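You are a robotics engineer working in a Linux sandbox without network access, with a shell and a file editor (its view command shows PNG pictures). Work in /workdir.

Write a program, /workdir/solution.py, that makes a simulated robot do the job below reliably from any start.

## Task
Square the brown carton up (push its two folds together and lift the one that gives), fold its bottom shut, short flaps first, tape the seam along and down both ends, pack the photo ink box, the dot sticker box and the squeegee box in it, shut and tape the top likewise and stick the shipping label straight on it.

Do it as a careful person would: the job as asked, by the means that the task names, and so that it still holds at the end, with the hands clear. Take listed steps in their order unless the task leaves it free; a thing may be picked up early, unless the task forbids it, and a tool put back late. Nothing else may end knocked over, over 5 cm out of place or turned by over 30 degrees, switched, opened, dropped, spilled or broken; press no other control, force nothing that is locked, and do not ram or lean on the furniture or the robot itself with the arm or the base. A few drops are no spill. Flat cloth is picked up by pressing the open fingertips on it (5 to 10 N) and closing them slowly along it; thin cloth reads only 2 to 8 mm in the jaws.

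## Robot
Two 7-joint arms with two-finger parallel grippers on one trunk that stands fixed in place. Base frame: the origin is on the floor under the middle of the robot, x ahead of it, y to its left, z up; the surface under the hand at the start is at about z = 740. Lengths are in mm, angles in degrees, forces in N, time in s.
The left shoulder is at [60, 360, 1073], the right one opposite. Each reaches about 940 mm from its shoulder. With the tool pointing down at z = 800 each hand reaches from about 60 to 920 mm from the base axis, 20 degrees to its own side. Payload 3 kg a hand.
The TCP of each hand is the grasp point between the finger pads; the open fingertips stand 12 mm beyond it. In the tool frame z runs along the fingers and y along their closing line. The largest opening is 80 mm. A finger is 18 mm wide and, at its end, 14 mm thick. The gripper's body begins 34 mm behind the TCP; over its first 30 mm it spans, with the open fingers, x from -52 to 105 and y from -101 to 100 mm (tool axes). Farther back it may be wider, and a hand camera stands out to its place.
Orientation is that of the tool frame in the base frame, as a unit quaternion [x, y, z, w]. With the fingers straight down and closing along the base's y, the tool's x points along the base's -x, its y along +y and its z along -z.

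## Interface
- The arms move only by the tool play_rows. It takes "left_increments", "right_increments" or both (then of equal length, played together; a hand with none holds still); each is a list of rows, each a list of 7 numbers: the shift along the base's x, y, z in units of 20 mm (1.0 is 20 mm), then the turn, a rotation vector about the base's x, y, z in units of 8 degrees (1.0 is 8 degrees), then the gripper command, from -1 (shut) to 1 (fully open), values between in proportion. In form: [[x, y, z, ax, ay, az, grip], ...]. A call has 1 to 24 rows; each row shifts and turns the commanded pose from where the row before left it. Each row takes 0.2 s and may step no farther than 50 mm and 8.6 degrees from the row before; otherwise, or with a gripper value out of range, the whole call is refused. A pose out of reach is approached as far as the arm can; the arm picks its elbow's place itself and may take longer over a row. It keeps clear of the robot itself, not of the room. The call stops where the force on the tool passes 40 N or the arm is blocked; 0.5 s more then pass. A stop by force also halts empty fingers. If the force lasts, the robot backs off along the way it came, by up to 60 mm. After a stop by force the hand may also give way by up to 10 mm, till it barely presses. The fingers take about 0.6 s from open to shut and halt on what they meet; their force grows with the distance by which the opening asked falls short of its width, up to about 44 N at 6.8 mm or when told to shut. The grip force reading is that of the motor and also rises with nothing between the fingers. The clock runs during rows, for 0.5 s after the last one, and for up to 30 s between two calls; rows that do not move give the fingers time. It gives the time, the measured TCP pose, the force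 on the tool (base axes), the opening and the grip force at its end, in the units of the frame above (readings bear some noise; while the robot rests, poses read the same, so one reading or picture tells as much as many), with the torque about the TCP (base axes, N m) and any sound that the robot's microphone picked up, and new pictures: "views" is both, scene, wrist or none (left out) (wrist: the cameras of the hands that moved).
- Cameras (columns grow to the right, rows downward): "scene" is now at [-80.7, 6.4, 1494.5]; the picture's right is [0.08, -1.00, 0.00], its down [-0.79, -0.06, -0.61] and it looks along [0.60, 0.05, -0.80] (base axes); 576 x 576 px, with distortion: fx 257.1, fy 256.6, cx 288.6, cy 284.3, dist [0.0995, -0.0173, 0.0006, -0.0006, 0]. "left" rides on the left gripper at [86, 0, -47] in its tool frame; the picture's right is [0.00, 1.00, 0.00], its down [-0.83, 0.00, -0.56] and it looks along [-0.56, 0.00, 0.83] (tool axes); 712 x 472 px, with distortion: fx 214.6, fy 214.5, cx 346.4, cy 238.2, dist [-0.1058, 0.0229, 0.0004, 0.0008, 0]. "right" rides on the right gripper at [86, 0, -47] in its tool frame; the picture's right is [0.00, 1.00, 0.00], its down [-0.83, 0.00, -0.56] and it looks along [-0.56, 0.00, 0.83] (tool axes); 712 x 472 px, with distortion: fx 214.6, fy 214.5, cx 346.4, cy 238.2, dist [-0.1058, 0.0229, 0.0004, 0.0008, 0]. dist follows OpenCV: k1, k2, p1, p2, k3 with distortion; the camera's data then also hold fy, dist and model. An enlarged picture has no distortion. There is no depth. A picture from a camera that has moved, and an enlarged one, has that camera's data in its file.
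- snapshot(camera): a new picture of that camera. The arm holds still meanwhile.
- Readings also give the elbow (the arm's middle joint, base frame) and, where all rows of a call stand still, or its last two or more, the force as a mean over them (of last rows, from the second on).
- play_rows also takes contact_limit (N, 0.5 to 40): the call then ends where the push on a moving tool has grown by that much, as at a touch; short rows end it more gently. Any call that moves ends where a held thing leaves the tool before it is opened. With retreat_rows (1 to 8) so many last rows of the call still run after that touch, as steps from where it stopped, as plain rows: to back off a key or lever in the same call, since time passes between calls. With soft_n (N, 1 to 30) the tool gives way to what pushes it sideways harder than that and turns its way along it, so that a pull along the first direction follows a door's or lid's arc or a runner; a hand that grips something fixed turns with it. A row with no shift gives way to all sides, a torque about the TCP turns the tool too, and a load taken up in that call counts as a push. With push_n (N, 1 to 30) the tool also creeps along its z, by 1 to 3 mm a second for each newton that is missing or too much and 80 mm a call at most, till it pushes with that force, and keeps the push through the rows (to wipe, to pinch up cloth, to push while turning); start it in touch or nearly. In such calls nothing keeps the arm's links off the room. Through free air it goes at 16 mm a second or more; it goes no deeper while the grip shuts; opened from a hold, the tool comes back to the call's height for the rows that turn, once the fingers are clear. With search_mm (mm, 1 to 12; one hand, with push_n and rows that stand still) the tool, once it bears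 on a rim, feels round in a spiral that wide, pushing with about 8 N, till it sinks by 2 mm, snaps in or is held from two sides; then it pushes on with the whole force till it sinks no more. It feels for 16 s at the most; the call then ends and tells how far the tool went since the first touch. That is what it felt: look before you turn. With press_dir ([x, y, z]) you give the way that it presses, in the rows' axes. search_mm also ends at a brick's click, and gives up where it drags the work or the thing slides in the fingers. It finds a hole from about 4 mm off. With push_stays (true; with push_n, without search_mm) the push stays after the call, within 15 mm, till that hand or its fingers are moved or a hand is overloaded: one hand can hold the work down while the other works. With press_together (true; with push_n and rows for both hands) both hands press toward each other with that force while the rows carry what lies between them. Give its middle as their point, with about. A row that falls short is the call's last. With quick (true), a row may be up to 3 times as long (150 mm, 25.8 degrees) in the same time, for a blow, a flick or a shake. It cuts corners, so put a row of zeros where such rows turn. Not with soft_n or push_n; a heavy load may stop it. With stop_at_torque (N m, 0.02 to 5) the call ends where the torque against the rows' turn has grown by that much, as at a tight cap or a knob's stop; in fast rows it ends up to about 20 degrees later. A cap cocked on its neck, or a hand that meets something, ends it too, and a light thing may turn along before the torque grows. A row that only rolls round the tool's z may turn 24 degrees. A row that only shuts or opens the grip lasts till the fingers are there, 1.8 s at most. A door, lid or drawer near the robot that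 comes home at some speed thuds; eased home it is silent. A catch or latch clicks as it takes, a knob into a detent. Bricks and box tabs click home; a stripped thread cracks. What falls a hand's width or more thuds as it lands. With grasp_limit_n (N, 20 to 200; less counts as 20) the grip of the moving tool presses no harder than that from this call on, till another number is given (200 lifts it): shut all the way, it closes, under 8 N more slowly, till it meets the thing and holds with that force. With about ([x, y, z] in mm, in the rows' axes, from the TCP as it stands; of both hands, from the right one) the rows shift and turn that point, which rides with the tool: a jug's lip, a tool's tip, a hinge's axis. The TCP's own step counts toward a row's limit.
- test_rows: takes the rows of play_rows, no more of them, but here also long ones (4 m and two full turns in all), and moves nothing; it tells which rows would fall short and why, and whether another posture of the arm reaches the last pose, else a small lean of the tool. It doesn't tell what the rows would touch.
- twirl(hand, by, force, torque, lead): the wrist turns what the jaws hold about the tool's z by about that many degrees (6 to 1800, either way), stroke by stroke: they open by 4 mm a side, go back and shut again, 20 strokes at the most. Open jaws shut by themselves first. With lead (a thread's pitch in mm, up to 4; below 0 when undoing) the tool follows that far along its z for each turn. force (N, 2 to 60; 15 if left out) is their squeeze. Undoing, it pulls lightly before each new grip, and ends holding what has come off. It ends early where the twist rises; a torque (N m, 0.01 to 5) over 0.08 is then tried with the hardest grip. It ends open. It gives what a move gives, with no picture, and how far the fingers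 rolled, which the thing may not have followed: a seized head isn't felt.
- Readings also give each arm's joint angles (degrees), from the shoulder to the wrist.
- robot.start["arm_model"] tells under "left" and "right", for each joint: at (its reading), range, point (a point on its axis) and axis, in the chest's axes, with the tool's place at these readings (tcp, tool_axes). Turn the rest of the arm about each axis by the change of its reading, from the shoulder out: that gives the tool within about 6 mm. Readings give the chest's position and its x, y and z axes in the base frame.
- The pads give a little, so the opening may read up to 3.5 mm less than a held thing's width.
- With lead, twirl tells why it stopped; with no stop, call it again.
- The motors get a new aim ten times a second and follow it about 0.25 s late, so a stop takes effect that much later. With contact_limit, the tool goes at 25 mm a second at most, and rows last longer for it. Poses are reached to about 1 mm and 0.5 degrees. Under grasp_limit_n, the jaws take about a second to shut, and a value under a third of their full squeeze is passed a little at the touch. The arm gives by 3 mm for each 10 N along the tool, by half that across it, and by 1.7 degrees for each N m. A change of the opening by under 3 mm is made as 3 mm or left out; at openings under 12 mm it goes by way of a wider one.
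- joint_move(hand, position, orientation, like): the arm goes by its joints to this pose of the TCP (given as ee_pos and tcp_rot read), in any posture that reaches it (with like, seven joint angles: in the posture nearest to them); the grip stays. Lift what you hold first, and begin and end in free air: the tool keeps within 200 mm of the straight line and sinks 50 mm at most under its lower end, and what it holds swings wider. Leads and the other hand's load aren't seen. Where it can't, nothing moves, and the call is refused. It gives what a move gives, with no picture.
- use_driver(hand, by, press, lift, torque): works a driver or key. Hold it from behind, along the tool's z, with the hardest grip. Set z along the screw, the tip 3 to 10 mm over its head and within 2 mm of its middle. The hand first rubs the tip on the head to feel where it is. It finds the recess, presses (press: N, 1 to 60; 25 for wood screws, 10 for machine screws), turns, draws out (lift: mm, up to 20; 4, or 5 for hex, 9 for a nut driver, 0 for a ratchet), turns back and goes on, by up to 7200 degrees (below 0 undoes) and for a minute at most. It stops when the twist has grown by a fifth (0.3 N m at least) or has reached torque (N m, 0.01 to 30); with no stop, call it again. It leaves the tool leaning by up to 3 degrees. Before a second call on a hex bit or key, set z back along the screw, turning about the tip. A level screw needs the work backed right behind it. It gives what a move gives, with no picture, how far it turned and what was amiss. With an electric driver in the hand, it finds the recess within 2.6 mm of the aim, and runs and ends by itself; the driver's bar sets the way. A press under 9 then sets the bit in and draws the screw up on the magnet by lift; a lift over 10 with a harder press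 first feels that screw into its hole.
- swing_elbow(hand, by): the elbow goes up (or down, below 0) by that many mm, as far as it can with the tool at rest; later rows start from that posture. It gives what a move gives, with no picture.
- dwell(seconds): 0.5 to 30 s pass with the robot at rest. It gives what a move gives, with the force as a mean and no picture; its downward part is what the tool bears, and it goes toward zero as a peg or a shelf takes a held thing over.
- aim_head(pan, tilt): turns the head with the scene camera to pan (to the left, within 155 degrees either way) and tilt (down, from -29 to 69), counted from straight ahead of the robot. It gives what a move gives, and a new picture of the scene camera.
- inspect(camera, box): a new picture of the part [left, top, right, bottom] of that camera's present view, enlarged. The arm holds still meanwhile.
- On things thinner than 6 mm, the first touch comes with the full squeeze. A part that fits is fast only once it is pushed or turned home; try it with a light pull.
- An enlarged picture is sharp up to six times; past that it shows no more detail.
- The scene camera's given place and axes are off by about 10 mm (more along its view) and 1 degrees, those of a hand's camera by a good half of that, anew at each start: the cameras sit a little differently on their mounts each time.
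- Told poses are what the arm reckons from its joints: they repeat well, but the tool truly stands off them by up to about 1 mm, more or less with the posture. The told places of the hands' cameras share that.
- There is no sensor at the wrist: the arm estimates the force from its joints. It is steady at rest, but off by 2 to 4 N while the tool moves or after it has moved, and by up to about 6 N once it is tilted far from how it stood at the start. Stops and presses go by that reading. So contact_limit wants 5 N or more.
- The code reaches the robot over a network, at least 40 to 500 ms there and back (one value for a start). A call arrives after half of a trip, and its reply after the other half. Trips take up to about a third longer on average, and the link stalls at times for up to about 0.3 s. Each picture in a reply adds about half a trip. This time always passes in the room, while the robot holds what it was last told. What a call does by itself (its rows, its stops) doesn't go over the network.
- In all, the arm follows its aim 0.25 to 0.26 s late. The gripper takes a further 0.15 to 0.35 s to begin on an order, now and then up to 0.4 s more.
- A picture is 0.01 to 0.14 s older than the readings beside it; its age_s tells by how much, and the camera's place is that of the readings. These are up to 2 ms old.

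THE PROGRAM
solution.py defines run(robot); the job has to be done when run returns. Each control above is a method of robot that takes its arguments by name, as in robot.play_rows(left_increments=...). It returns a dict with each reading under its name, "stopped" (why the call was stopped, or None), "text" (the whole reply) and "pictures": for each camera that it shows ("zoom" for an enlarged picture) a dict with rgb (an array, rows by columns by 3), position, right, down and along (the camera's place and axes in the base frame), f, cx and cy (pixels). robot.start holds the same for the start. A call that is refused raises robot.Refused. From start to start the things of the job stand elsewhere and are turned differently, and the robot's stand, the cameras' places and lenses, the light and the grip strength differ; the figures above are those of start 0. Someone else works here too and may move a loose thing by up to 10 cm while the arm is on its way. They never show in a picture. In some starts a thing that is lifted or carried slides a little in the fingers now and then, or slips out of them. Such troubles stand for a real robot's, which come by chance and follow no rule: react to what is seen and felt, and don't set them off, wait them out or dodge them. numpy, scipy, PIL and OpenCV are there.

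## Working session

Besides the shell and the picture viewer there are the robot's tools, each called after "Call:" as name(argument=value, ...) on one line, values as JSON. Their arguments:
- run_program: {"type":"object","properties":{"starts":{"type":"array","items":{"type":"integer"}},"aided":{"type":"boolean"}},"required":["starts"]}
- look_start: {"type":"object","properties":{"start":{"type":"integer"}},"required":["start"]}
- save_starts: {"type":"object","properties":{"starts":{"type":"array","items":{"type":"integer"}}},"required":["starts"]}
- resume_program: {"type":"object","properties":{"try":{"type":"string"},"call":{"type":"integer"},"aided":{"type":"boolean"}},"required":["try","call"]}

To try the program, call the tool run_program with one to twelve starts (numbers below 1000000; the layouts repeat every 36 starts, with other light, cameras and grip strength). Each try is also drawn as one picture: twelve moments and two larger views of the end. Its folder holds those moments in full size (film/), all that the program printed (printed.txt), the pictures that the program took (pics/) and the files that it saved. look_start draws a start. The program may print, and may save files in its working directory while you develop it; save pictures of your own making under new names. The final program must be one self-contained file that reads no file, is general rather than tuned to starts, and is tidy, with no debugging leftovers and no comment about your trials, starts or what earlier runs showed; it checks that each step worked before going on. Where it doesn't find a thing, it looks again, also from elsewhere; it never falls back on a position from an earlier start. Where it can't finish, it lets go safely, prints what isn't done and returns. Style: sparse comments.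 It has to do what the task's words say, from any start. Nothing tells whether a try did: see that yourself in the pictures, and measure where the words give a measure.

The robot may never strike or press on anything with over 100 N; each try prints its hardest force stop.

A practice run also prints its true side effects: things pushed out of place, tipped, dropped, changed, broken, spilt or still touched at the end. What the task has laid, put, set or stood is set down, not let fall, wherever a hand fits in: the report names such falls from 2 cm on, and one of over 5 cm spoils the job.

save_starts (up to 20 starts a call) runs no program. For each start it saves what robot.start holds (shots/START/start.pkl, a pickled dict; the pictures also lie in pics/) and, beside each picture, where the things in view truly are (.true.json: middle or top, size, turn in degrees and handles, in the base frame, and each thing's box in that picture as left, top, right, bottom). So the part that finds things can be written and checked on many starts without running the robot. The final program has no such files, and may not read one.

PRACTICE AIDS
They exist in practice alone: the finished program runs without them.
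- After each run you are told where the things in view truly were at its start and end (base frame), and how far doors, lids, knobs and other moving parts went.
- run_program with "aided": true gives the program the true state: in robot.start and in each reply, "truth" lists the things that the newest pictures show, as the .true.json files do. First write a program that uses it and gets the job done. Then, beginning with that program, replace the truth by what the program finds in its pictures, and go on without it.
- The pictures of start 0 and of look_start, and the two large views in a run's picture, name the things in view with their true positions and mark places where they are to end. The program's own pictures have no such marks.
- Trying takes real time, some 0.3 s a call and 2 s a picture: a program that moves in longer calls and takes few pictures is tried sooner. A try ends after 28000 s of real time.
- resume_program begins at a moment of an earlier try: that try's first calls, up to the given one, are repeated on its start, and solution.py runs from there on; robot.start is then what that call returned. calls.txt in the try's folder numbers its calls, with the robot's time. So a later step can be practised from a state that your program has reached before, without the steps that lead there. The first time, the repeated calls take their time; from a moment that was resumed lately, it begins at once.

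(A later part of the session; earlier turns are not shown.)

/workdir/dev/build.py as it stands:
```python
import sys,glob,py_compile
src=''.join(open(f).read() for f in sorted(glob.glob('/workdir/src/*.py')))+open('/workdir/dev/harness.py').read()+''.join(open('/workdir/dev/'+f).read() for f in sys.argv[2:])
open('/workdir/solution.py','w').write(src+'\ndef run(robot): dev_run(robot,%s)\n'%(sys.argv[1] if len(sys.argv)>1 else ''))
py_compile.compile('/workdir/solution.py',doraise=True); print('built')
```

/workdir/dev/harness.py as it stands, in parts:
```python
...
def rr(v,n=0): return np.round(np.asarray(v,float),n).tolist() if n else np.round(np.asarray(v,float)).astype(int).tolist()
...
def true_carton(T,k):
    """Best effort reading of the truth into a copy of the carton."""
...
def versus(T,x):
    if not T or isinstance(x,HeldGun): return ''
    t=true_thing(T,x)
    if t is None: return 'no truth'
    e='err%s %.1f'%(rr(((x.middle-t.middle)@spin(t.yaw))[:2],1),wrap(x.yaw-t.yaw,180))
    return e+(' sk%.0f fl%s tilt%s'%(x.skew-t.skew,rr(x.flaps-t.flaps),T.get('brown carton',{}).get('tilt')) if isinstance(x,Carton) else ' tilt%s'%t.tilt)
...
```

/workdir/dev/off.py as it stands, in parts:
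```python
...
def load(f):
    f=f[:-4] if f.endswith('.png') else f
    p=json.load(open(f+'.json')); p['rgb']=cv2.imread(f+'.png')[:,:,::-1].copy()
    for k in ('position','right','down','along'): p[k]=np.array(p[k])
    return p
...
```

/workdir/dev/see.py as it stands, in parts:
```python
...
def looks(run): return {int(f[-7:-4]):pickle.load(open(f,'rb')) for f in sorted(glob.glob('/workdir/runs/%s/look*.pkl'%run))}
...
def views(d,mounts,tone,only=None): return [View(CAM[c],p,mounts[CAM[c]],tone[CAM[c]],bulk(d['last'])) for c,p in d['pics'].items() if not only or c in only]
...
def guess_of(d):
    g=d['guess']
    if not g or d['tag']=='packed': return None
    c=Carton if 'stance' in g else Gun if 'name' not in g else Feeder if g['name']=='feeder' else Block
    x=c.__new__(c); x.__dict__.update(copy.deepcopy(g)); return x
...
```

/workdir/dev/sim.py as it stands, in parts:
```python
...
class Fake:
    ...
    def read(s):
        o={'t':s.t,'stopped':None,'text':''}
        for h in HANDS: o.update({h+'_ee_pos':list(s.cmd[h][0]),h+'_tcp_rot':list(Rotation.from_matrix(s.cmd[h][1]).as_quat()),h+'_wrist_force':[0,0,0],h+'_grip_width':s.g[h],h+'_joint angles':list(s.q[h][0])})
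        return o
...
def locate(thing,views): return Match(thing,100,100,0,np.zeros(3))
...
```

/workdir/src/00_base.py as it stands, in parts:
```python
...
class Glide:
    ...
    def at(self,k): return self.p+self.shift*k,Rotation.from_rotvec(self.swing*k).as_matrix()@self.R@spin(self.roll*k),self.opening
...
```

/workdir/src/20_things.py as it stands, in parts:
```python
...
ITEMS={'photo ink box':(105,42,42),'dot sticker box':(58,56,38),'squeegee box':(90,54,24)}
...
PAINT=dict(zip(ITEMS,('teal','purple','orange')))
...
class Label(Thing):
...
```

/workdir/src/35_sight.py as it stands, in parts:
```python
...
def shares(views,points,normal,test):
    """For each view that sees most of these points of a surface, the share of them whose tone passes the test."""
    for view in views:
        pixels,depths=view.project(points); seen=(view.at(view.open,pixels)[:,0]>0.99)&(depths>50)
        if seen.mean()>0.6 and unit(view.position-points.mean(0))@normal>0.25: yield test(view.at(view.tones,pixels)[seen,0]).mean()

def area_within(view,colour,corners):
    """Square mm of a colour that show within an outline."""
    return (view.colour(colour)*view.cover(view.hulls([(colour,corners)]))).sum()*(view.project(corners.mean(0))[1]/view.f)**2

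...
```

```bash
cd /workdir; export OMP_NUM_THREADS=1 OPENBLAS_NUM_THREADS=1
cat > /tmp/t3.py <<'EOF'
exec(open('/workdir/dev/see.py').read())
for run in ('068_start56','064_start5','068_start48','068_start10','068_start67'):
    L=looks(run); m,tone=pickle.load(open('/workdir/runs/%s/cal.pkl'%run,'rb')); k=None
    for n,d in L.items():
        g=d['guess']
        if g and 'stance' in g: k=true_carton(d['truth'],guess_of(d))
        if d['tag']=='packed':
            V=views(d,m,tone); rim=np.array([k.at(a,b) for a in (-100,100) for b in (-70,70)])
            print(run,n,g['name'],[[int(area_within(v,PAINT[x],rim)) for x in ITEMS] for v in V])
        if 'check_tape' in d['tag']:
            V=views(d,m,tone)
            stretches=[([k.at(along,across) for along in range(first,first+61,10) for across in (-10,10)],Z) for first in (-98,-30,38)]
            stretches+=[([k.at(108.5*end,across,-down) for down in range(8,45,6) for across in (-10,10)],k.left*end) for end in (-1,1)]
            stretches+=[([k.at(along,50) for along in range(-50,61,10)],Z),([k.at(108.5,50,-down) for down in range(8,45,6)],k.left)]
            print(run,n,[rr(list(shares(V,np.array(p),nn,lambda tone:tone[:,0]-tone[:,1]>0.78)),1) for p,nn in stretches])
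        if d['tag']=='label':
            V=views(d,m,tone); x=Label(k.at(0,-36),k.yaw+90); M=locate(x,V); print(run,n,M.agree,M.belied,M.sure,(M.thing.middle-k.at(0,0))@np.column_stack([k.left,k.far,Z]),M.thing.yaw-x.yaw,versus(d['truth'],M.thing))
EOF
timeout 550 python3 /tmp/t3.py
```

```text
068_start56 206 [[1.0, 1.0, 1.0], [1.0, 1.0, 1.0], [1.0, 1.0, 1.0], [1.0], [0.9, 1.0], [0.0, 0.0, 0.0], [0.0]]
068_start56 281 photo ink box [[204, 0, 38], [813, 0, 7]]
068_start56 309 dot sticker box [[184, 1845, 38], [720, 1233, 17]]
068_start56 336 squeegee box [[191, 445, 2089], [681, 0, 1352]]
068_start56 435 [[1.0, 0.9, 1.0], [1.0, 1.0, 1.0], [1.0, 1.0, 1.0], [1.0], [1.0, 1.0], [0.0, 0.0, 0.0], [0.0]]
068_start56 473 1 0.0 False [  0.6 -10.7   0. ] 1.7131027770814882 err[27.2, -40.3] 2.7 tilt55
068_start56 504 155 0.0 True [ -4.2 -34.6   0. ] -0.44448895270601696 err[-0.5, 1.5] 0.6 tilt0
064_start5 188 [[1.0, 1.0, 1.0], [1.0, 1.0, 1.0], [1.0, 1.0, 1.0], [1.0], [1.0, 1.0], [0.0, 0.0, 0.0], [0.0]]
064_start5 262 photo ink box [[173, 0, 12], [972, 0, 15]]
064_start5 290 dot sticker box [[70, 1999, 4], [1178, 1282, 28]]
064_start5 317 squeegee box [[94, 664, 2323], [1272, 0, 1829]]
064_start5 413 [[1.0, 1.0, 1.0], [1.0, 1.0, 1.0], [1.0, 1.0, 1.0], [1.0], [1.0, 1.0], [0.0, 0.0, 0.0], [0.0]]
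064_start5 438 0 0.0 False [ -0. -36.   0.] 0.0 err[0.1, -33.5] 0.0 tilt55
064_start5 469 173 0.0 True [ -4.6 -37.6   0. ] -0.17719851539552778 err[-0.4, -0.7] -0.2 tilt0
068_start48 229 [[1.0, 1.0, 1.0], [1.0, 1.0, 1.0], [1.0, 1.0, 0.6], [1.0], [0.9, 1.0], [0.0, 0.0, 0.0], [0.0]]
068_start10 198 [[1.0, 1.0, 1.0], [1.0, 1.0, 1.0], [1.0, 1.0, 1.0], [1.0], [1.0, 1.0], [0.0, 0.0, 0.0], [0.0]]
068_start67 210 [[1.0, 1.0, 1.0], [1.0, 1.0, 1.0], [1.0, 1.0, 1.0], [1.0], [1.0, 1.0], [0.0, 0.0, 0.0], [0.0]]
```

Call:
run_program(starts=[100,101,102,104,106,107,110,116], aided=true)

```text
start 100: the program ran to its end; ended at 1020 s after 625 calls; force stops 0; side effects: none; picture: runs/069_start100/film.png
truly, at the start (base frame, mm): brown carton middle [651.0, -181.0, 742.0], turned -34.0 degrees; photo ink box middle [415.0, -105.0, 761.0], turned -53.0 degrees; brown carton inside top [626.0, -219.0, 818.0], turned -34.0 degrees; dot sticker box middle [540.0, 5.0, 759.0], turned 28.0 degrees; squeegee box middle [768.0, -9.0, 752.0], turned 27.0 degrees; shipping label middle [634.0, 65.0, 815.0], turned -28.0 degrees; label feeder middle [646.0, 88.0, 777.0], turned -28.0 degrees; brown carton left bottom flap middle [579.0, -235.0, 748.0], turned to 0.0 degrees (shut 90.0, open 0.0); brown carton front bottom flap middle [602.0, -255.0, 742.0], turned to 0.0 degrees (shut 90.0, open 0.0); brown carton left wall middle [626.0, -165.0, 748.0], turned to 2.0 degrees (shut 90.0, open 0.0); brown carton left top flap middle [673.0, -94.0, 748.0], turned to 0.0 degrees (shut 90.0, open 0.0); brown carton back bottom flap middle [726.0, -338.0, 751.0], turned to 0.0 degrees (shut 90.0, open 0.0); brown carton front top flap middle [700.0, -107.0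, 742.0], turned to 0.0 degrees (shut 90.0, open 0.0)
truly, at the end (base frame, mm): brown carton middle [548.0, -227.0, 866.0], turned -61.0 degrees; photo ink box middle [415.0, -105.0, 761.0], turned -53.0 degrees; brown carton inside top [614.0, -190.0, 911.0], turned -61.0 degrees; dot sticker box middle [540.0, 5.0, 759.0], turned 28.0 degrees; squeegee box middle [762.0, -14.0, 752.0], turned 4.0 degrees; shipping label middle [634.0, 65.0, 815.0], turned -28.0 degrees; door lever middle [679.0, 554.0, 1021.0], turned to -0.0 degrees (shut 0.0, open 40.0); brown carton right bottom flap middle [651.0, -252.0, 913.0], turned to 90.0 degrees (shut 90.0, open 0.0); brown carton front bottom flap middle [581.0, -209.0, 917.0], turned to 90.3 degrees (shut 90.0, open 0.0); brown carton right wall middle [669.0, -285.0, 866.0], turned to 87.4 degrees (shut 90.0, open 0.0); door middle [475.0, 758.0, 999.0], turned to 0.0 degrees (shut 0.0, open 100.0); brown carton back bottom flap middle [651.0, -176.0, 917.0], turned to 90.3 degrees (shut 90.0, open 0.0); brown carton right top flap middle [668.0, -286.0, 782.0], turned to 0.0 degrees (shut 90.0, open 0.0); brown carton front top flap middle [547.0, -228.0, 778.0], turned to -0.6 degrees (shut 90.0, open 0.0); brown carton left bottom flap middle [581.0, -133.0, 913.0], turned to 90.0 degrees (shut 90.0, open 0.0)
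truly, parts that move: brown carton left bottom flap turns from 90 (shut) to 0 (open) degrees: 0 at the start, -3 to 121.2 on the way, 90 at the end; brown carton front bottom flap turns from 90 (shut) to 0 (open) degrees: 0 at the start, -2.3 to 90.3 on the way, 90.3 at the end; brown carton left wall turns from 90 (shut) to 0 (open) degrees: 2 at the start, 2 to 133.4 on the way, 87.4 at the end; brown carton left top flap turns from 90 (shut) to 0 (open) degrees: 0 at the start, 0 to 0 on the way, 0 at the end; brown carton back bottom flap turns from 90 (shut) to 0 (open) degrees: 0 at the start, -1.8 to 90.3 on the way, 90.3 at the end; brown carton front top flap turns from 90 (shut) to 0 (open) degrees: 0 at the start, -1.4 to 1.6 on the way, -0.6 at the end; door lever turns from 0 (shut) to 40 (open) degrees: -0 at the start, -0 to -0 on the way, -0 at the end; door turns from 0 (shut) to 100 (open) degrees: 0 at the start, 0 to 0 on the way, 0 at the end
[76 open_up] Trying to square the carton up: the fold did not give
[254 check_tape] Trying to shut and tape the bottom: the tape does not cover the seam and both ends
[344 check_tape] Trying to shut and tape the bottom: the tape does not cover the seam and both ends
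[433 check_tape] Trying to shut and tape the bottom: the tape does not cover the seam and both ends
[523 check_tape] Trying to shut and tape the bottom: the tape does not cover the seam and both ends
[613 check_tape] Trying to shut and tape the bottom: the tape does not cover the seam and both ends
Not done: shut and tape the bottom; turn the carton over; pack the photo ink box; pack the dot sticker box; pack the squeegee box; shut and tape the top; put the tape gun back; stick the label on
t 1019.5 real 2200

start 101: the program ran to its end; ended at 653 s after 446 calls; force stops 0; side effects: none; picture: runs/069_start101/film.png
truly, at the start (base frame, mm): brown carton middle [642.0, -120.0, 742.0], turned -51.0 degrees; photo ink box middle [415.0, -67.0, 761.0], turned -93.0 degrees; brown carton inside top [608.0, -149.0, 818.0], turned -51.0 degrees; dot sticker box middle [514.0, -15.0, 759.0], turned -129.0 degrees; squeegee box middle [713.0, 69.0, 754.0], turned 84.0 degrees; shipping label middle [544.0, 98.0, 815.0], turned -43.0 degrees; label feeder middle [562.0, 117.0, 777.0], turned -43.0 degrees; brown carton left bottom flap middle [557.0, -151.0, 748.0], turned to 0.0 degrees (shut 90.0, open 0.0); brown carton front bottom flap middle [573.0, -177.0, 742.0], turned to 0.0 degrees (shut 90.0, open 0.0); brown carton back bottom flap middle [669.0, -293.0, 751.0], turned to 0.0 degrees (shut 90.0, open 0.0); brown carton left wall middle [623.0, -97.0, 748.0], turned to 2.0 degrees (shut 90.0, open 0.0); brown carton back wall middle [737.0, -236.0, 751.0], turned to 178.0 degrees (shut 90.0, open 0.0); brown carton left top flap middle [689.0, -43.0, 748.0], turned to 0.0 degrees (shut 90.0, open 0.0); brown carton front top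 flap middle [711.0, -64.0, 742.0], turned to -0.0 degrees (shut 90.0, open 0.0); brown carton back top flap middle [806.0, -180.0, 751.0], turned to 0.0 degrees (shut 90.0, open 0.0); door lever middle [644.0, 589.0, 1021.0], turned to -0.0 degrees (shut 0.0, open 40.0)
truly, at the end (base frame, mm): brown carton middle [674.0, -210.0, 792.0], turned -52.0 degrees; photo ink box middle [572.0, -204.0, 768.0], turned 38.0 degrees; brown carton inside top [614.0, -257.0, 748.0], turned -52.0 degrees; dot sticker box middle [514.0, -15.0, 759.0], turned -129.0 degrees; squeegee box middle [743.0, 33.0, 752.0], turned 11.0 degrees; shipping label middle [544.0, 98.0, 815.0], turned -43.0 degrees; brown carton back top flap middle [532.0, -330.0, 863.0], turned to -58.9 degrees (shut 90.0, open 0.0); door lever middle [644.0, 589.0, 1021.0], turned to -0.0 degrees (shut 0.0, open 40.0); brown carton right top flap middle [704.0, -369.0, 858.0], turned to -60.9 degrees (shut 90.0, open 0.0); brown carton back wall middle [557.0, -310.0, 792.0], turned to 92.6 degrees (shut 90.0, open 0.0); brown carton right wall middle [682.0, -344.0, 792.0], turned to 87.4 degrees (shut 90.0, open 0.0); brown carton back bottom flap middle [587.0, -286.0, 742.0], turned to 90.1 degrees (shut 90.0, open 0.0); brown carton right bottom flap middle [657.0, -315.0, 746.0], turned to 89.8 degrees (shut 90.0, open 0.0); brown carton left top flap middle [527.0, -151.0, 857.0], turned to -62.4 degrees (shut 90.0, open 0.0); door middle [440.0, 793.0, 999.0], turned to 0.0 degrees (shut 0.0, open 100.0); brown carton left wall middle [549.0, -176.0, 792.0], turned to 87.4 degrees (shut 90.0, open 0.0)
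truly, parts that move: brown carton left bottom flap turns from 90 (shut) to 0 (open) degrees: 0 at the start, -3.4 to 123.4 on the way, 89.8 at the end; brown carton front bottom flap turns from 90 (shut) to 0 (open) degrees: 0 at the start, -2.4 to 90.3 on the way, 90.1 at the end; brown carton back bottom flap turns from 90 (shut) to 0 (open) degrees: 0 at the start, -1.8 to 90.3 on the way, 90.1 at the end; brown carton left wall turns from 90 (shut) to 0 (open) degrees: 2 at the start, 2 to 133.4 on the way, 87.4 at the end; brown carton back wall turns from 90 (shut) to 0 (open) degrees: 178 at the start, 46.6 to 178 on the way, 92.6 at the end; brown carton left top flap turns from 90 (shut) to 0 (open) degrees: 0 at the start, -122.8 to 0 on the way, -62.4 at the end; brown carton front top flap turns from 90 (shut) to 0 (open) degrees: -0 at the start, -121.8 to 2 on the way, -62.5 at the end; brown carton back top flap turns from 90 (shut) to 0 (open) degrees: 0 at the start, -115.4 to 3.9 on the way, -58.9 at the end
[48 tidy] Trying to square the carton up: stopped in row 6 (right hand): the held thing left the tool; the commanded pose is now the measured one
[165 fold_long] Trying to shut and tape the bottom: the carton is not where it should be
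[350 pack] Trying to pack the dot sticker box: something is in the way of the fingers
[373 pack] Trying to pack the dot sticker box: something is in the way of the fingers
[396 pack] Trying to pack the dot sticker box: something is in the way of the fingers
[419 pack] Trying to pack the dot sticker box: something is in the way of the fingers
[442 pack] Trying to pack the dot sticker box: something is in the way of the fingers
Not done: pack the dot sticker box; pack the squeegee box; shut and tape the top; put the tape gun back; stick the label on
t 652.6 real 1388

start 102: the program ran to its end; ended at 919 s after 615 calls; force stops 0; side effects: none; picture: runs/069_start102/film.png
truly, at the start (base frame, mm): brown carton middle [598.0, -209.0, 742.0], turned -45.0 degrees; photo ink box middle [434.0, -140.0, 761.0], turned -49.0 degrees; brown carton inside top [566.0, -240.0, 818.0], turned -45.0 degrees; dot sticker box middle [474.0, 40.0, 759.0], turned 60.0 degrees; squeegee box middle [771.0, -83.0, 752.0], turned 123.0 degrees; shipping label middle [583.0, 46.0, 815.0], turned -45.0 degrees; label feeder middle [602.0, 64.0, 777.0], turned -45.0 degrees; brown carton back bottom flap middle [641.0, -377.0, 751.0], turned to 0.0 degrees (shut 90.0, open 0.0); brown carton front bottom flap middle [535.0, -271.0, 742.0], turned to 0.0 degrees (shut 90.0, open 0.0); brown carton back wall middle [703.0, -315.0, 751.0], turned to 178.0 degrees (shut 90.0, open 0.0); brown carton left bottom flap middle [516.0, -247.0, 748.0], turned to 0.0 degrees (shut 90.0, open 0.0); light switch rocker middle [908.0, 200.0, 1193.0], turned to 7.0 degrees (shut -7.0, open 7.0); brown carton left wall middle [576.0, -187.0, 748.0], turned to 2.0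 degrees (shut 90.0, open 0.0); carton leaflet middle [950.0, -4.0, 873.0], turned -45.0 degrees; brown carton left top flap middle [636.0, -127.0, 748.0], turned to 0.0 degrees (shut 90.0, open 0.0); brown carton back top flap middle [766.0, -252.0, 751.0], turned to 0.0 degrees (shut 90.0, open 0.0)
truly, at the end (base frame, mm): brown carton middle [516.0, -257.0, 866.0], turned -63.0 degrees; photo ink box middle [405.0, -117.0, 761.0], turned -121.0 degrees; brown carton inside top [585.0, -223.0, 911.0], turned -63.0 degrees; dot sticker box middle [474.0, 40.0, 759.0], turned 60.0 degrees; squeegee box middle [773.0, -91.0, 752.0], turned -146.0 degrees; shipping label middle [583.0, 46.0, 815.0], turned -45.0 degrees; door lever middle [644.0, 519.0, 1021.0], turned to -0.0 degrees (shut 0.0, open 40.0); brown carton right bottom flap middle [618.0, -287.0, 913.0], turned to 90.0 degrees (shut 90.0, open 0.0); brown carton right wall middle [634.0, -321.0, 866.0], turned to 87.4 degrees (shut 90.0, open 0.0); brown carton front bottom flap middle [550.0, -240.0, 917.0], turned to 90.3 degrees (shut 90.0, open 0.0); brown carton back bottom flap middle [622.0, -212.0, 917.0], turned to 90.3 degrees (shut 90.0, open 0.0); door middle [440.0, 723.0, 999.0], turned to 0.0 degrees (shut 0.0, open 100.0); brown carton right top flap middle [634.0, -322.0, 782.0], turned to 0.0 degrees (shut 90.0, open 0.0); brown carton front top flap middle [516.0, -258.0, 778.0], turned to -0.9 degrees (shut 90.0, open 0.0); brown carton left bottom flap middle [554.0, -165.0, 913.0], turned to 90.0 degrees (shut 90.0, open 0.0); brown carton back wall middle [656.0, -194.0, 866.0], turned to 92.6 degrees (shut 90.0, open 0.0)
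truly, parts that move: brown carton back bottom flap turns from 90 (shut) to 0 (open) degrees: 0 at the start, -1.8 to 90.3 on the way, 90.3 at the end; brown carton front bottom flap turns from 90 (shut) to 0 (open) degrees: 0 at the start, -3.1 to 90.3 on the way, 90.3 at the end; brown carton back wall turns from 90 (shut) to 0 (open) degrees: 178 at the start, 46.4 to 178 on the way, 92.6 at the end; brown carton left bottom flap turns from 90 (shut) to 0 (open) degrees: 0 at the start, -3.4 to 125.4 on the way, 90 at the end; light switch rocker turns from -7 (shut) to 7 (open) degrees: 7 at the start, 7 to 7 on the way, 7 at the end; brown carton left wall turns from 90 (shut) to 0 (open) degrees: 2 at the start, 2 to 133.6 on the way, 87.4 at the end; brown carton left top flap turns from 90 (shut) to 0 (open) degrees: 0 at the start, 0 to 0 on the way, 0 at the end; brown carton back top flap turns from 90 (shut) to 0 (open) degrees: 0 at the start, 0 to 3.5 on the way, 2 at the end
[250 check_tape] Trying to shut and tape the bottom: the tape does not cover the seam and both ends
[340 check_tape] Trying to shut and tape the bottom: the tape does not cover the seam and both ends
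[431 check_tape] Trying to shut and tape the bottom: the tape does not cover the seam and both ends
[523 check_tape] Trying to shut and tape the bottom: the tape does not cover the seam and both ends
[602 park_gun] Trying to shut and tape the bottom: stopped in row 4 (right hand): the held thing left the tool; the commanded pose is now the measured one
Not done: shut and tape the bottom; turn the carton over; pack the photo ink box; pack the dot sticker box; pack the squeegee box; shut and tape the top; put the tape gun back; stick the label on
t 919.2 real 2117

start 104: the program ran to its end; ended at 570 s after 394 calls; force stops 0; side effects: none; picture: runs/069_start104/film.png
truly, at the start (base frame, mm): brown carton middle [629.0, -244.0, 742.0], turned -63.0 degrees; photo ink box middle [434.0, -94.0, 761.0], turned -57.0 degrees; brown carton inside top [589.0, -265.0, 819.0], turned -63.0 degrees; dot sticker box middle [543.0, -47.0, 759.0], turned -68.0 degrees; squeegee box middle [811.0, -106.0, 752.0], turned -145.0 degrees; shipping label middle [627.0, 28.0, 815.0], turned -38.0 degrees; label feeder middle [643.0, 49.0, 777.0], turned -38.0 degrees; brown carton left bottom flap middle [539.0, -256.0, 748.0], turned to 0.0 degrees (shut 90.0, open 0.0); brown carton front bottom flap middle [549.0, -285.0, 742.0], turned to -0.0 degrees (shut 90.0, open 0.0); brown carton left top flap middle [690.0, -179.0, 748.0], turned to 0.0 degrees (shut 90.0, open 0.0); brown carton left wall middle [615.0, -218.0, 748.0], turned to 2.0 degrees (shut 90.0, open 0.0); carton leaflet middle [929.0, 27.0, 873.0], turned -43.0 degrees; light switch rocker middle [908.0, 200.0, 1193.0], turned to 7.0 degrees (shut -7.0, open 7.0); brown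 carton front top flap middle [708.0, -204.0, 742.0], turned to -0.0 degrees (shut 90.0, open 0.0); brown carton back bottom flap middle [618.0, -418.0, 751.0], turned to 0.0 degrees (shut 90.0, open 0.0); brown carton back wall middle [697.0, -378.0, 751.0], turned to 178.0 degrees (shut 90.0, open 0.0)
truly, at the end (base frame, mm): brown carton middle [665.0, -273.0, 792.0], turned -55.0 degrees; photo ink box middle [564.0, -263.0, 768.0], turned 35.0 degrees; brown carton inside top [602.0, -317.0, 748.0], turned -55.0 degrees; dot sticker box middle [540.0, -43.0, 759.0], turned -67.0 degrees; squeegee box middle [811.0, -106.0, 752.0], turned -145.0 degrees; shipping label middle [627.0, 28.0, 815.0], turned -38.0 degrees; brown carton back top flap middle [517.0, -385.0, 862.0], turned to -59.5 degrees (shut 90.0, open 0.0); door lever middle [644.0, 519.0, 1021.0], turned to -0.0 degrees (shut 0.0, open 40.0); brown carton right top flap middle [686.0, -433.0, 858.0], turned to -60.6 degrees (shut 90.0, open 0.0); brown carton back wall middle [543.0, -367.0, 792.0], turned to 92.6 degrees (shut 90.0, open 0.0); brown carton right wall middle [666.0, -407.0, 792.0], turned to 87.4 degrees (shut 90.0, open 0.0); door middle [440.0, 723.0, 999.0], turned to 0.0 degrees (shut 0.0, open 100.0); brown carton back bottom flap middle [575.0, -344.0, 742.0], turned to 90.1 degrees (shut 90.0, open 0.0); brown carton left top flap middle [522.0, -206.0, 857.0], turned to -62.5 degrees (shut 90.0, open 0.0); brown carton right bottom flap middle [643.0, -377.0, 746.0], turned to 89.8 degrees (shut 90.0, open 0.0); brown carton front top flap middle [693.0, -253.0, 861.0], turned to -62.0 degrees (shut 90.0, open 0.0)
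truly, parts that move: brown carton left bottom flap turns from 90 (shut) to 0 (open) degrees: 0 at the start, -2.8 to 122.8 on the way, 89.8 at the end; brown carton front bottom flap turns from 90 (shut) to 0 (open) degrees: -0 at the start, -2.6 to 90.3 on the way, 90.1 at the end; brown carton left top flap turns from 90 (shut) to 0 (open) degrees: 0 at the start, -121.8 to 0.2 on the way, -62.5 at the end; brown carton left wall turns from 90 (shut) to 0 (open) degrees: 2 at the start, 2 to 133.9 on the way, 87.4 at the end; light switch rocker turns from -7 (shut) to 7 (open) degrees: 7 at the start, 7 to 7 on the way, 7 at the end; brown carton front top flap turns from 90 (shut) to 0 (open) degrees: -0 at the start, -121.2 to 2.8 on the way, -62 at the end; brown carton back bottom flap turns from 90 (shut) to 0 (open) degrees: 0 at the start, -1.8 to 90.3 on the way, 90.1 at the end; brown carton back wall turns from 90 (shut) to 0 (open) degrees: 178 at the start, 46.1 to 178 on the way, 92.6 at the end
[293 pack] Trying to pack the dot sticker box: something is in the way of the fingers
[317 pack] Trying to pack the dot sticker box: something is in the way of the fingers
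[341 pack] Trying to pack the dot sticker box: something is in the way of the fingers
[365 pack] Trying to pack the dot sticker box: something is in the way of the fingers
[389 pack] Trying to pack the dot sticker box: something is in the way of the fingers
Not done: pack the dot sticker box; pack the squeegee box; shut and tape the top; put the tape gun back; stick the label on
t 570.3 real 1198

start 106: the program ran to its end; ended at 962 s after 557 calls; force stops 0; side effects: none; picture: runs/069_start106/film.png
truly, at the start (base frame, mm): brown carton middle [616.0, -167.0, 742.0], turned -65.0 degrees; photo ink box middle [431.0, -51.0, 761.0], turned -148.0 degrees; brown carton inside top [576.0, -186.0, 818.0], turned -65.0 degrees; dot sticker box middle [540.0, 7.0, 759.0], turned 127.0 degrees; squeegee box middle [816.0, -87.0, 752.0], turned 84.0 degrees; shipping label middle [659.0, 50.0, 815.0], turned -42.0 degrees; label feeder middle [677.0, 70.0, 777.0], turned -42.0 degrees; brown carton back bottom flap middle [598.0, -340.0, 751.0], turned to 0.0 degrees (shut 90.0, open 0.0); brown carton front bottom flap middle [535.0, -204.0, 742.0], turned to 0.0 degrees (shut 90.0, open 0.0); brown carton back wall middle [678.0, -304.0, 751.0], turned to 178.0 degrees (shut 90.0, open 0.0); brown carton left bottom flap middle [526.0, -175.0, 748.0], turned to 0.0 degrees (shut 90.0, open 0.0); brown carton left top flap middle [681.0, -105.0, 748.0], turned to 0.0 degrees (shut 90.0, open 0.0); brown carton left wall middle [604.0, -140.0, 748.0], turned to 2.0 degrees (shut 90.0, open 0.0); brown carton front top flap middle [697.0, -130.0, 742.0], turned to 0.0 degrees (shut 90.0, open 0.0); brown carton back top flap middle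 [759.0, -267.0, 751.0], turned to 0.0 degrees (shut 90.0, open 0.0); light switch rocker middle [943.0, 236.0, 1193.0], turned to 7.0 degrees (shut -7.0, open 7.0)
truly, at the end (base frame, mm): brown carton middle [684.0, -159.0, 793.0], turned -64.0 degrees; shipping label middle [587.0, -212.0, 845.0], turned -153.0 degrees; door lever middle [679.0, 554.0, 1021.0], turned to -0.0 degrees (shut 0.0, open 40.0); brown carton right top flap middle [645.0, -258.0, 839.0], turned to 89.9 degrees (shut 90.0, open 0.0); brown carton back top flap middle [583.0, -215.0, 843.0], turned to 90.1 degrees (shut 90.0, open 0.0); brown carton right wall middle [663.0, -292.0, 792.0], turned to 87.4 degrees (shut 90.0, open 0.0); brown carton back wall middle [549.0, -232.0, 792.0], turned to 92.6 degrees (shut 90.0, open 0.0); door middle [475.0, 758.0, 999.0], turned to 0.0 degrees (shut 0.0, open 100.0); brown carton front top flap middle [650.0, -176.0, 843.0], turned to 90.2 degrees (shut 90.0, open 0.0)
truly, parts that move: brown carton back bottom flap turns from 90 (shut) to 0 (open) degrees: 0 at the start, -1.8 to 90.3 on the way, 89.9 at the end; brown carton front bottom flap turns from 90 (shut) to 0 (open) degrees: 0 at the start, -2.8 to 90.3 on the way, 89.9 at the end; brown carton back wall turns from 90 (shut) to 0 (open) degrees: 178 at the start, 46.5 to 178 on the way, 92.6 at the end; brown carton left bottom flap turns from 90 (shut) to 0 (open) degrees: 0 at the start, -3.5 to 124 on the way, 89.7 at the end; brown carton left top flap turns from 90 (shut) to 0 (open) degrees: 0 at the start, -122.1 to 128.1 on the way, 89.9 at the end; brown carton left wall turns from 90 (shut) to 0 (open) degrees: 2 at the start, 2 to 133.5 on the way, 87.4 at the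 end; brown carton front top flap turns from 90 (shut) to 0 (open) degrees: 0 at the start, -120.2 to 90.3 on the way, 90.2 at the end; brown carton back top flap turns from 90 (shut) to 0 (open) degrees: 0 at the start, -117.5 to 90.3 on the way, 90.1 at the end
The carton is packed, taped and labelled.
t 961.4 real 1895

start 107: the program ran to its end; ended at 946 s after 582 calls; force stops 0; side effects: lam press was pushed out of place; picture: runs/069_start107/film.png
truly, at the start (base frame, mm): brown carton middle [577.0, -63.0, 742.0], turned -22.0 degrees; photo ink box middle [331.0, 43.0, 761.0], turned -90.0 degrees; brown carton inside top [560.0, -104.0, 818.0], turned -22.0 degrees; dot sticker box middle [476.0, 154.0, 759.0], turned 85.0 degrees; squeegee box middle [658.0, 134.0, 752.0], turned -54.0 degrees; shipping label middle [545.0, 268.0, 815.0], turned -45.0 degrees; label feeder middle [563.0, 287.0, 777.0], turned -45.0 degrees; brown carton left bottom flap middle [517.0, -130.0, 748.0], turned to 0.0 degrees (shut 90.0, open 0.0); brown carton front bottom flap middle [543.0, -145.0, 742.0], turned to 0.0 degrees (shut 90.0, open 0.0); brown carton back bottom flap middle [682.0, -202.0, 751.0], turned to 0.0 degrees (shut 90.0, open 0.0); brown carton left wall middle [549.0, -51.0, 748.0], turned to 2.0 degrees (shut 90.0, open 0.0); brown carton left top flap middle [582.0, 27.0, 748.0], turned to 0.0 degrees (shut 90.0, open 0.0); brown carton back wall middle [715.0, -120.0, 751.0], turned to 178.0 degrees (shut 90.0, open 0.0); brown carton front top flap middle [611.0, 19.0, 742.0], turned to 0.0 degrees (shut 90.0, open 0.0); brown carton back top flap middle [749.0, -38.0, 751.0], turned to 0.0 degrees (shut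 90.0, open 0.0)
truly, at the end (base frame, mm): brown carton middle [632.0, -31.0, 792.0], turned -61.0 degrees; shipping label middle [545.0, 268.0, 815.0], turned -45.0 degrees; door lever middle [609.0, 695.0, 1021.0], turned to -0.0 degrees (shut 0.0, open 40.0); label feeder middle [563.0, 287.0, 777.0], turned -45.0 degrees
truly, parts that move: brown carton left bottom flap turns from 90 (shut) to 0 (open) degrees: 0 at the start, -4 to 123.1 on the way, 89.7 at the end; brown carton front bottom flap turns from 90 (shut) to 0 (open) degrees: 0 at the start, -3.8 to 90.3 on the way, 90 at the end; brown carton back bottom flap turns from 90 (shut) to 0 (open) degrees: 0 at the start, -1.8 to 90.3 on the way, 90 at the end; brown carton left wall turns from 90 (shut) to 0 (open) degrees: 2 at the start, 2 to 133.9 on the way, 87.4 at the end; brown carton left top flap turns from 90 (shut) to 0 (open) degrees: 0 at the start, -120.8 to 125 on the way, 88.5 at the end; brown carton back wall turns from 90 (shut) to 0 (open) degrees: 178 at the start, 46.1 to 178 on the way, 92.6 at the end; brown carton front top flap turns from 90 (shut) to 0 (open) degrees: 0 at the start, -124.1 to 90.3 on the way, 40.2 at the end; brown carton back top flap turns from 90 (shut) to 0 (open) degrees: 0 at the start, -117.4 to 90.3 on the way, 42.8 at the end
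[279 pack] Trying to pack the dot sticker box: stopped in row 6 (right hand): the held thing left the tool; the commanded pose is now the measured one
[414 tape] Trying to shut and tape the top: stopped in row 1 (right hand): the held thing left the tool; the commanded pose is now the measured one
[452 take_gun] Trying to shut and tape the top: the tape gun is out of reach
[489 take_gun] Trying to shut and tape the top: the tape gun is out of reach
[525 take_gun] Trying to shut and tape the top: the tape gun is out of reach
[577 take_gun] Trying to shut and tape the top: the tape gun is out of reach
Not done: shut and tape the top; put the tape gun back; stick the label on
t 946.1 real 1858

start 110: the program ran to its end; ended at 766 s after 533 calls; force stops 5, the hardest at 44 N; side effects: none; picture: runs/069_start110/film.png
truly, at the start (base frame, mm): brown carton middle [534.0, -262.0, 742.0], turned -37.0 degrees; photo ink box middle [348.0, -157.0, 761.0], turned -78.0 degrees; brown carton inside top [507.0, -297.0, 818.0], turned -37.0 degrees; dot sticker box middle [427.0, -90.0, 759.0], turned -114.0 degrees; squeegee box middle [703.0, -93.0, 752.0], turned -72.0 degrees; shipping label middle [554.0, -11.0, 815.0], turned -26.0 degrees; label feeder middle [565.0, 12.0, 777.0], turned -26.0 degrees; brown carton front bottom flap middle [481.0, -333.0, 742.0], turned to 0.0 degrees (shut 90.0, open 0.0); brown carton left bottom flap middle [459.0, -312.0, 748.0], turned to 0.0 degrees (shut 90.0, open 0.0); brown carton back bottom flap middle [601.0, -422.0, 751.0], turned to 0.0 degrees (shut 90.0, open 0.0); brown carton left top flap middle [560.0, -176.0, 748.0], turned to 0.0 degrees (shut 90.0, open 0.0); brown carton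 left wall middle [510.0, -244.0, 748.0], turned to 2.0 degrees (shut 90.0, open 0.0); brown carton front top flap middle [587.0, -190.0, 742.0], turned to 0.0 degrees (shut 90.0, open 0.0); brown carton back wall middle [654.0, -351.0, 751.0], turned to 178.0 degrees (shut 90.0, open 0.0); brown carton back top flap middle [707.0, -280.0, 751.0], turned to 0.0 degrees (shut 90.0, open 0.0); carton leaflet middle [908.0, -17.0, 873.0], turned -46.0 degrees
truly, at the end (base frame, mm): brown carton middle [607.0, -230.0, 792.0], turned -71.0 degrees; shipping label middle [554.0, -11.0, 815.0], turned -26.0 degrees; door lever middle [609.0, 483.0, 1021.0], turned to -0.0 degrees (shut 0.0, open 40.0); brown carton right top flap middle [556.0, -324.0, 839.0], turned to 90.0 degrees (shut 90.0, open 0.0); brown carton right wall middle [570.0, -359.0, 792.0], turned to 87.4 degrees (shut 90.0, open 0.0); brown carton back top flap middle [500.0, -274.0, 843.0], turned to 90.3 degrees (shut 90.0, open 0.0); door middle [404.0, 687.0, 999.0], turned to 0.0 degrees (shut 0.0, open 100.0); brown carton back wall middle [464.0, -286.0, 792.0], turned to 92.6 degrees (shut 90.0, open 0.0); brown carton front top flap middle [571.0, -242.0, 843.0], turned to 90.3 degrees (shut 90.0, open 0.0); brown carton left top flap middle [514.0, -193.0, 839.0], turned to 90.0 degrees (shut 90.0, open 0.0)
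truly, parts that move: brown carton front bottom flap turns from 90 (shut) to 0 (open) degrees: 0 at the start, -1.9 to 90.3 on the way, 90 at the end; brown carton left bottom flap turns from 90 (shut) to 0 (open) degrees: 0 at the start, -3.4 to 124.5 on the way, 89.7 at the end; brown carton back bottom flap turns from 90 (shut) to 0 (open) degrees: 0 at the start, -1.8 to 90.3 on the way, 90 at the end; brown carton left top flap turns from 90 (shut) to 0 (open) degrees: 0 at the start, -122.3 to 128.7 on the way, 90 at the end; brown carton left wall turns from 90 (shut) to 0 (open) degrees: 2 at the start, 2 to 133.2 on the way, 87.4 at the end; brown carton front top flap turns from 90 (shut) to 0 (open) degrees: 0 at the start, -120.9 to 90.3 on the way, 90.3 at the end; brown carton back wall turns from 90 (shut) to 0 (open) degrees: 178 at the start, 46.8 to 178 on the way, 92.6 at the end; brown carton back top flap turns from 90 (shut) to 0 (open) degrees: 0 at the start, -118.7 to 90.4 on the way, 90.3 at the end
[274 pack] Trying to pack the dot sticker box: the dot sticker box is not in the fingers
[464 label] Trying to stick the label on: stopped in row 4 (left hand): the force on the tool passed its limit at 40 N (the readings are from after the stop); the commanded pose is now the measured one
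[480 label] Trying to stick the label on: stopped in row 4 (left hand): the force on the tool passed its limit at 40 N (the readings are from after the stop); the commanded pose is now the measured one
[496 label] Trying to stick the label on: stopped in row 4 (left hand): the force on the tool passed its limit at 40 N (the readings are from after the stop); the commanded pose is now the measured one
[512 label] Trying to stick the label on: stopped in row 4 (left hand): the force on the tool passed its limit at 44 N (the readings are from after the stop); the commanded pose is now the measured one
[528 label] Trying to stick the label on: stopped in row 4 (left hand): the force on the tool passed its limit at 40 N (the readings are from after the stop); the commanded pose is now the measured one
Not done: stick the label on
t 765.9 real 1695

start 116: the program ran to its end; ended at 714 s after 492 calls; force stops 0; side effects: none; picture: runs/069_start116/film.png
truly, at the start (base frame, mm): brown carton middle [580.0, -214.0, 742.0], turned -42.0 degrees; photo ink box middle [360.0, -126.0, 761.0], turned -172.0 degrees; brown carton inside top [550.0, -247.0, 818.0], turned -42.0 degrees; dot sticker box middle [400.0, -9.0, 759.0], turned 21.0 degrees; squeegee box middle [706.0, -51.0, 752.0], turned 166.0 degrees; shipping label middle [535.0, 61.0, 815.0], turned -38.0 degrees; label feeder middle [551.0, 81.0, 777.0], turned -38.0 degrees; brown carton left bottom flap middle [501.0, -257.0, 748.0], turned to 0.0 degrees (shut 90.0, open 0.0); brown carton front bottom flap middle [521.0, -280.0, 742.0], turned to 0.0 degrees (shut 90.0, open 0.0); brown carton back bottom flap middle [633.0, -380.0, 751.0], turned to 0.0 degrees (shut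 90.0, open 0.0); brown carton left wall middle [557.0, -194.0, 748.0], turned to 2.0 degrees (shut 90.0, open 0.0); carton leaflet middle [954.0, -21.0, 873.0], turned -47.0 degrees; brown carton back wall middle [692.0, -313.0, 751.0], turned to 178.0 degrees (shut 90.0, open 0.0); brown carton left top flap middle [614.0, -130.0, 748.0], turned to 0.0 degrees (shut 90.0, open 0.0); brown carton front top flap middle [639.0, -147.0, 742.0], turned to 0.0 degrees (shut 90.0, open 0.0); door lever middle [609.0, 554.0, 1021.0], turned to -0.0 degrees (shut 0.0, open 40.0)
truly, at the end (base frame, mm): brown carton middle [635.0, -182.0, 792.0], turned -68.0 degrees; shipping label middle [535.0, -231.0, 845.0], turned -158.0 degrees; door lever middle [609.0, 554.0, 1021.0], turned to -0.0 degrees (shut 0.0, open 40.0); brown carton right top flap middle [589.0, -278.0, 839.0], turned to 89.9 degrees (shut 90.0, open 0.0); brown carton right wall middle [605.0, -313.0, 792.0], turned to 87.4 degrees (shut 90.0, open 0.0); brown carton back top flap middle [530.0, -231.0, 843.0], turned to 90.2 degrees (shut 90.0, open 0.0); brown carton back wall middle [495.0, -245.0, 792.0], turned to 92.6 degrees (shut 90.0, open 0.0); door middle [404.0, 758.0, 999.0], turned to 0.0 degrees (shut 0.0, open 100.0); brown carton front top flap middle [599.0, -196.0, 843.0], turned to 90.2 degrees (shut 90.0, open 0.0); brown carton back bottom flap middle [530.0, -231.0, 742.0], turned to 90.0 degrees (shut 90.0, open 0.0); brown carton left top flap middle [541.0, -149.0, 839.0], turned to 89.9 degrees (shut 90.0, open 0.0)
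truly, parts that move: brown carton left bottom flap turns from 90 (shut) to 0 (open) degrees: 0 at the start, -2.5 to 124.8 on the way, 89.7 at the end; brown carton front bottom flap turns from 90 (shut) to 0 (open) degrees: 0 at the start, -2.8 to 90.3 on the way, 90 at the end; brown carton back bottom flap turns from 90 (shut) to 0 (open) degrees: 0 at the start, -1.8 to 90.3 on the way, 90 at the end; brown carton left wall turns from 90 (shut) to 0 (open) degrees: 2 at the start, 2 to 133.1 on the way, 87.4 at the end; brown carton back wall turns from 90 (shut) to 0 (open) degrees: 178 at the start, 46.9 to 178 on the way, 92.6 at the end; brown carton left top flap turns from 90 (shut) to 0 (open) degrees: 0 at the start, -121.1 to 126.5 on the way, 89.9 at the end; brown carton front top flap turns from 90 (shut) to 0 (open) degrees: 0 at the start, -122.1 to 90.3 on the way, 90.2 at the end; door lever turns from 0 (shut) to 40 (open) degrees: -0 at the start, -0 to -0 on the way, -0 at the end
The carton is packed, taped and labelled.
t 713.5 real 1558
```

```bash
cd /workdir
for s in 100 102; do grep -E "survey|shares|grip |TROUBLE" runs/069_start$s/dev.txt | grep -v "^[0-9]" | head -22 | cut -c1-330; done; sed -n '/^== take_gun/,/^== tape/p' runs/069_start100/dev.txt | head -32 | cut -c1-130
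```

```text
== survey call 18 real 69 lyi [650.8, -180.8] yaw-33.8 sk2 [0, 0, 0, 0]
   survey carton err[-0.3, 0.1] 0.2 sk0 fl[0, 0, 0, 0] tilt0; tape g err[-0.3, -1.2] -0.3 tilt0; photo  err[1.2, -0.1] 0.3 tilt0; dot st err[0.3, 0.6] 0.3 tilt0; squeeg err[1.1, 0.3] -0.4 tilt0; label  err[-0.3, 1.1] -0.1 tilt0; [274, -91, 740] -45.1
   TROUBLE 76 open_up the fold did not give
   grip [37.0, 0.0, -0.4] turn -9.8 true handle [1.3, -0.1, -1.2] centre [94.3, 17.2, -2.5]
   shares [1.0, 1.0, 1.0]
   shares [1.0, 1.0, 1.0]
   shares [1.0, 1.0, 1.0]
   shares [0.29]
   TROUBLE 254 check_tape the tape does not cover the seam and both ends
   grip [36.9, 0.0, -1.8] turn -7.6 true handle [1.0, -0.1, -1.6] centre [94.2, 17.4, -2.2]
   shares [1.0, 1.0, 1.0]
   shares [1.0, 1.0, 1.0]
   shares [1.0, 1.0, 0.93]
   shares [1.0]
   shares [0.0, 0.0]
   TROUBLE 344 check_tape the tape does not cover the seam and both ends
   grip [38.1, 0.0, 0.2] turn -10.3 true handle [1.6, -0.4, -0.9] centre [94.6, 17.8, -1.9]
   shares [1.0, 1.0, 1.0]
   shares [1.0, 1.0, 1.0]
   shares [1.0, 1.0, 0.86]
   shares [1.0]
   shares [0.0, 0.0]
== survey call 18 real 60 lyi [598.3, -208.2] yaw-45.1 sk2 [0, 0, 0, 0]
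   survey carton err[-0.3, 0.8] -0.1 sk0 fl[0, 0, 0, 0] tilt0; tape g err[0.5, -1.5] -0.3 tilt0; photo  err[-0.3, -1.6] -0.5 tilt0; dot st err[1.1, -0.9] 0.1 tilt0; squeeg err[-0.9, -2.7] -0.2 tilt0; label  err[0.2, 1.7] -0.0 tilt0; [242, -125, 740] -45.1
   grip [36.1, 0.0, 0.5] turn -10.7 true handle [0.1, 0.1, 0.2] centre [93.5, 17.7, -1.4]
   shares [1.0, 1.0, 1.0]
   shares [1.0, 1.0, 1.0]
   shares [1.0, 1.0, 1.0]
   shares [0.0]
   TROUBLE 250 check_tape the tape does not cover the seam and both ends
   grip [35.7, 0.0, -0.2] turn -9.7 true handle [0.2, 0.0, -0.8] centre [94.0, 17.1, -0.9]
   shares [1.0, 1.0, 1.0]
   shares [1.0, 1.0, 1.0]
   shares [1.0, 1.0, 1.0]
   shares [0.0]
   TROUBLE 340 check_tape the tape does not cover the seam and both ends
   grip [36.1, 0.0, -0.1] turn -9.7 true handle [0.4, -0.0, -0.7] centre [94.2, 17.6, -0.7]
   shares [1.0, 1.0, 1.0]
   shares [1.0, 1.0, 1.0]
   shares [1.0, 1.0, 1.0]
   shares [1.0]
   shares [0.0, 0.0]
   TROUBLE 431 check_tape the tape does not cover the seam and both ends
   grip [35.7, 0.0, 1.4] turn -11.9 true handle [-0.3, -0.7, -0.2] centre [93.4, 17.3, -1.7]
== take_gun call 210 real 680 inv [610.4, -190.4] yaw-60.9 sk88 [90, 90, 89, 90]
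   plan 17 ('left', 'right') l:-19 r:j17
210 joint_move REFUSED it found no way there; nothing moved
211 join t341 tape:984 r[774, -449, 1175] e[-0.7, 0.4, 0.0] F[-2, -4, -3] M[0.45, 0.06, 0.03] w22.0 q[25, 17, -42, 97, 62, 51, 2] 
212 join t344 tape:984 r[712, -374, 1189] e[-0.5, 0.6, 0.2] F[-2, -4, -1] M[0.54, -0.11, 0.08] w22.0 q[45, -2, -50, 117, 74, 33, 9
212 joint_move REFUSED it found no way there; nothing moved
213 join t350 tape:984 r[670, -402, 1298] e[-0.0, -0.6, 0.3] F[-2, -3, -4] M[0.14, 0.03, -0.07] w22.0 q[70, -35, -65, 118, 4, 30, 
214 join t356 tape:984 r[712, -374, 1189] e[-0.4, -0.1, 0.3] F[-3, -3, -2] M[0.27, -0.12, 0.06] w22.0 q[93, -65, -82, 118, -62, 24
215 play t357 tape:984 r[713, -374, 1133] e[0.6, -0.1, -1.0] F[-3, -4, -3] M[0.45, -0.16, 0.19] w22.0 q[94, -65, -89, 121, -66, 18
   grip [37.0, 0.0, -0.4] turn -9.8 true handle [1.3, -0.1, -1.2] centre [94.3, 17.2, -2.5]
219 play t360 tape:986 r[713, -373, 1132] e[0.0, 0.5, -0.5] F[-3, -4, -2] M[0.4, -0.23, -0.02] w22.0 q[95, -64, -86, 118, -60, 31,
220 play t362 tape:986 r[709, -366, 1054] e[0.1, 0.1, -0.4] F[-3, -4, -3] M[0.51, -0.3, 0.1] w22.0 q[97, -65, -95, 121, -66, 23, -
221 play t363 roll:979 r[697, -345, 1064] e[0.7, -1.4, -0.1] F[-1, -7, -4] M[-0.29, -0.62, 0.09] w22.5 q[97, -62, -94, 124, -68, 2
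222 play t365 roll:979 r[696, -343, 1116] e[0.4, 0.2, 0.9] F[-2, -6, -1] M[0.25, -0.64, -0.14] w22.5 q[95, -62, -87, 123, -62, 27,
223 play t367 roll:979 r[656, -273, 1133] e[-0.2, -0.5, 2.9] F[-1, -5, 9] M[0.12, -0.73, 0.1] w22.0 q[91, -41, -82, 130, -80, 18, 
224 play t368 tape:993 r[656, -273, 1133] e[-0.5, -0.4, 3.8] F[0, -5, 9] M[0.13, -0.64, 0.11] w22.0 q[91, -41, -82, 130, -80, 18, 
225 play t370 tape:993 r[657, -273, 1133] e[-0.1, -0.3, 4.5] F[0, -5, 12] M[0.13, -0.51, 0.11] w22.0 q[91, -41, -83, 130, -80, 18,
226 play t372 roll:979 r[626, -220, 1133] e[-1.0, 0.6, 4.5] F[0, -5, 13] M[0.39, -0.36, 0.23] w22.0 q[90, -36, -77, 133, -84, 18, 
227 play t373 tape:995 l[587, -137, 958] e[-0.5, -0.0, -0.3] F[1, 0, -2] M[-0.29, 0.08, 0.02] w69.5 q[-19, 67, 72, 98, -27, 38, -6
228 play t375 tape:995 l[648, -120, 954] e[0.1, -0.1, -0.1] F[0, 0, 1] M[-0.03, -0.21, 0.07] w0.0 q[-6, 73, 70, 66, -26, 70, -82] 
229 play t377 tape:995 l[648, -120, 933] e[0.2, 0.0, 7.5] F[-2, 2, 18] M[0.05, 0.0, 0.12] w0.0 q[-6, 74, 69, 66, -26, 68, -84]  
230 play t382 roll:979 r[548, -77, 1129] e[0.3, 0.4, 0.3] F[-3, -3, -2] M[0.64, -0.17, 0.1] w22.0 q[92, -26, -61, 136, -90, 26, -1
231 play t385 tape:998 r[484, 38, 1056] e[-0.5, 1.8, 1.2] F[-3, -1, -3] M[1.05, 0.28, 0.26] w22.5 q[99, 2, -45, 132, -94, 53, -113
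232 play t387 roll:979 r[486, 36, 1013] e[0.2, 1.6, 0.4] F[-4, -2, -2] M[1.03, 0.27, 0.56] w23.0 q[97, 8, -44, 132, -95, 49, -106]
233 play t388 tape:1000 r[480, 45, 1028] e[0.1, 0.3, 0.8] F[-1, -4, -3] M[0.68, 0.06, 0.17] w23.0 q[97, 5, -44, 132, -93, 48, -107
234 play t391 tape:1000 r[474, 56, 1090] e[-0.2, 1.1, -0.6] F[-1, -4, -3] M[0.57, -0.2, 0.3] w23.0 q[95, -5, -43, 131, -86, 42, -1
235 play t393 tape:1000 r[519, -24, 1188] e[0.1, 0.5, -0.8] F[-2, -2, -3] M[0.42, -0.07, -0.1] w22.0 q[95, -28, -52, 132, -79, 37,
236 play t395 tape:1000 r[619, -203, 1208] e[0.9, 0.7, -0.8] F[-4, -3, -3] M[0.3, -0.27, 0.02] w22.0 q[90, -46, -67, 130, -71, 31,
237 play t396 tape:1001 l[648, -120, 958] e[0.3, -0.2, -0.3] F[1, 0, -1] M[-0.12, 0.01, 0.06] w0.0 q[-6, 72, 70, 66, -25, 70, -82]
238 play t398 tape:1001 l[584, -6, 1033] e[-0.2, 0.1, -0.3] F[2, 0, -1] M[-0.15, 0.02, 0.02] w0.0 q[-35, 62, 83, 98, -23, 67, -79]
== tape call 238 real 829 inv [610.4, -190.4] yaw-60.9 sk88 [90, 90, 89, 90]
== take_gun call 301 real 1028 inv [610.8, -190.9] yaw-60.8 sk88 [90, 90, 87, 90]
```

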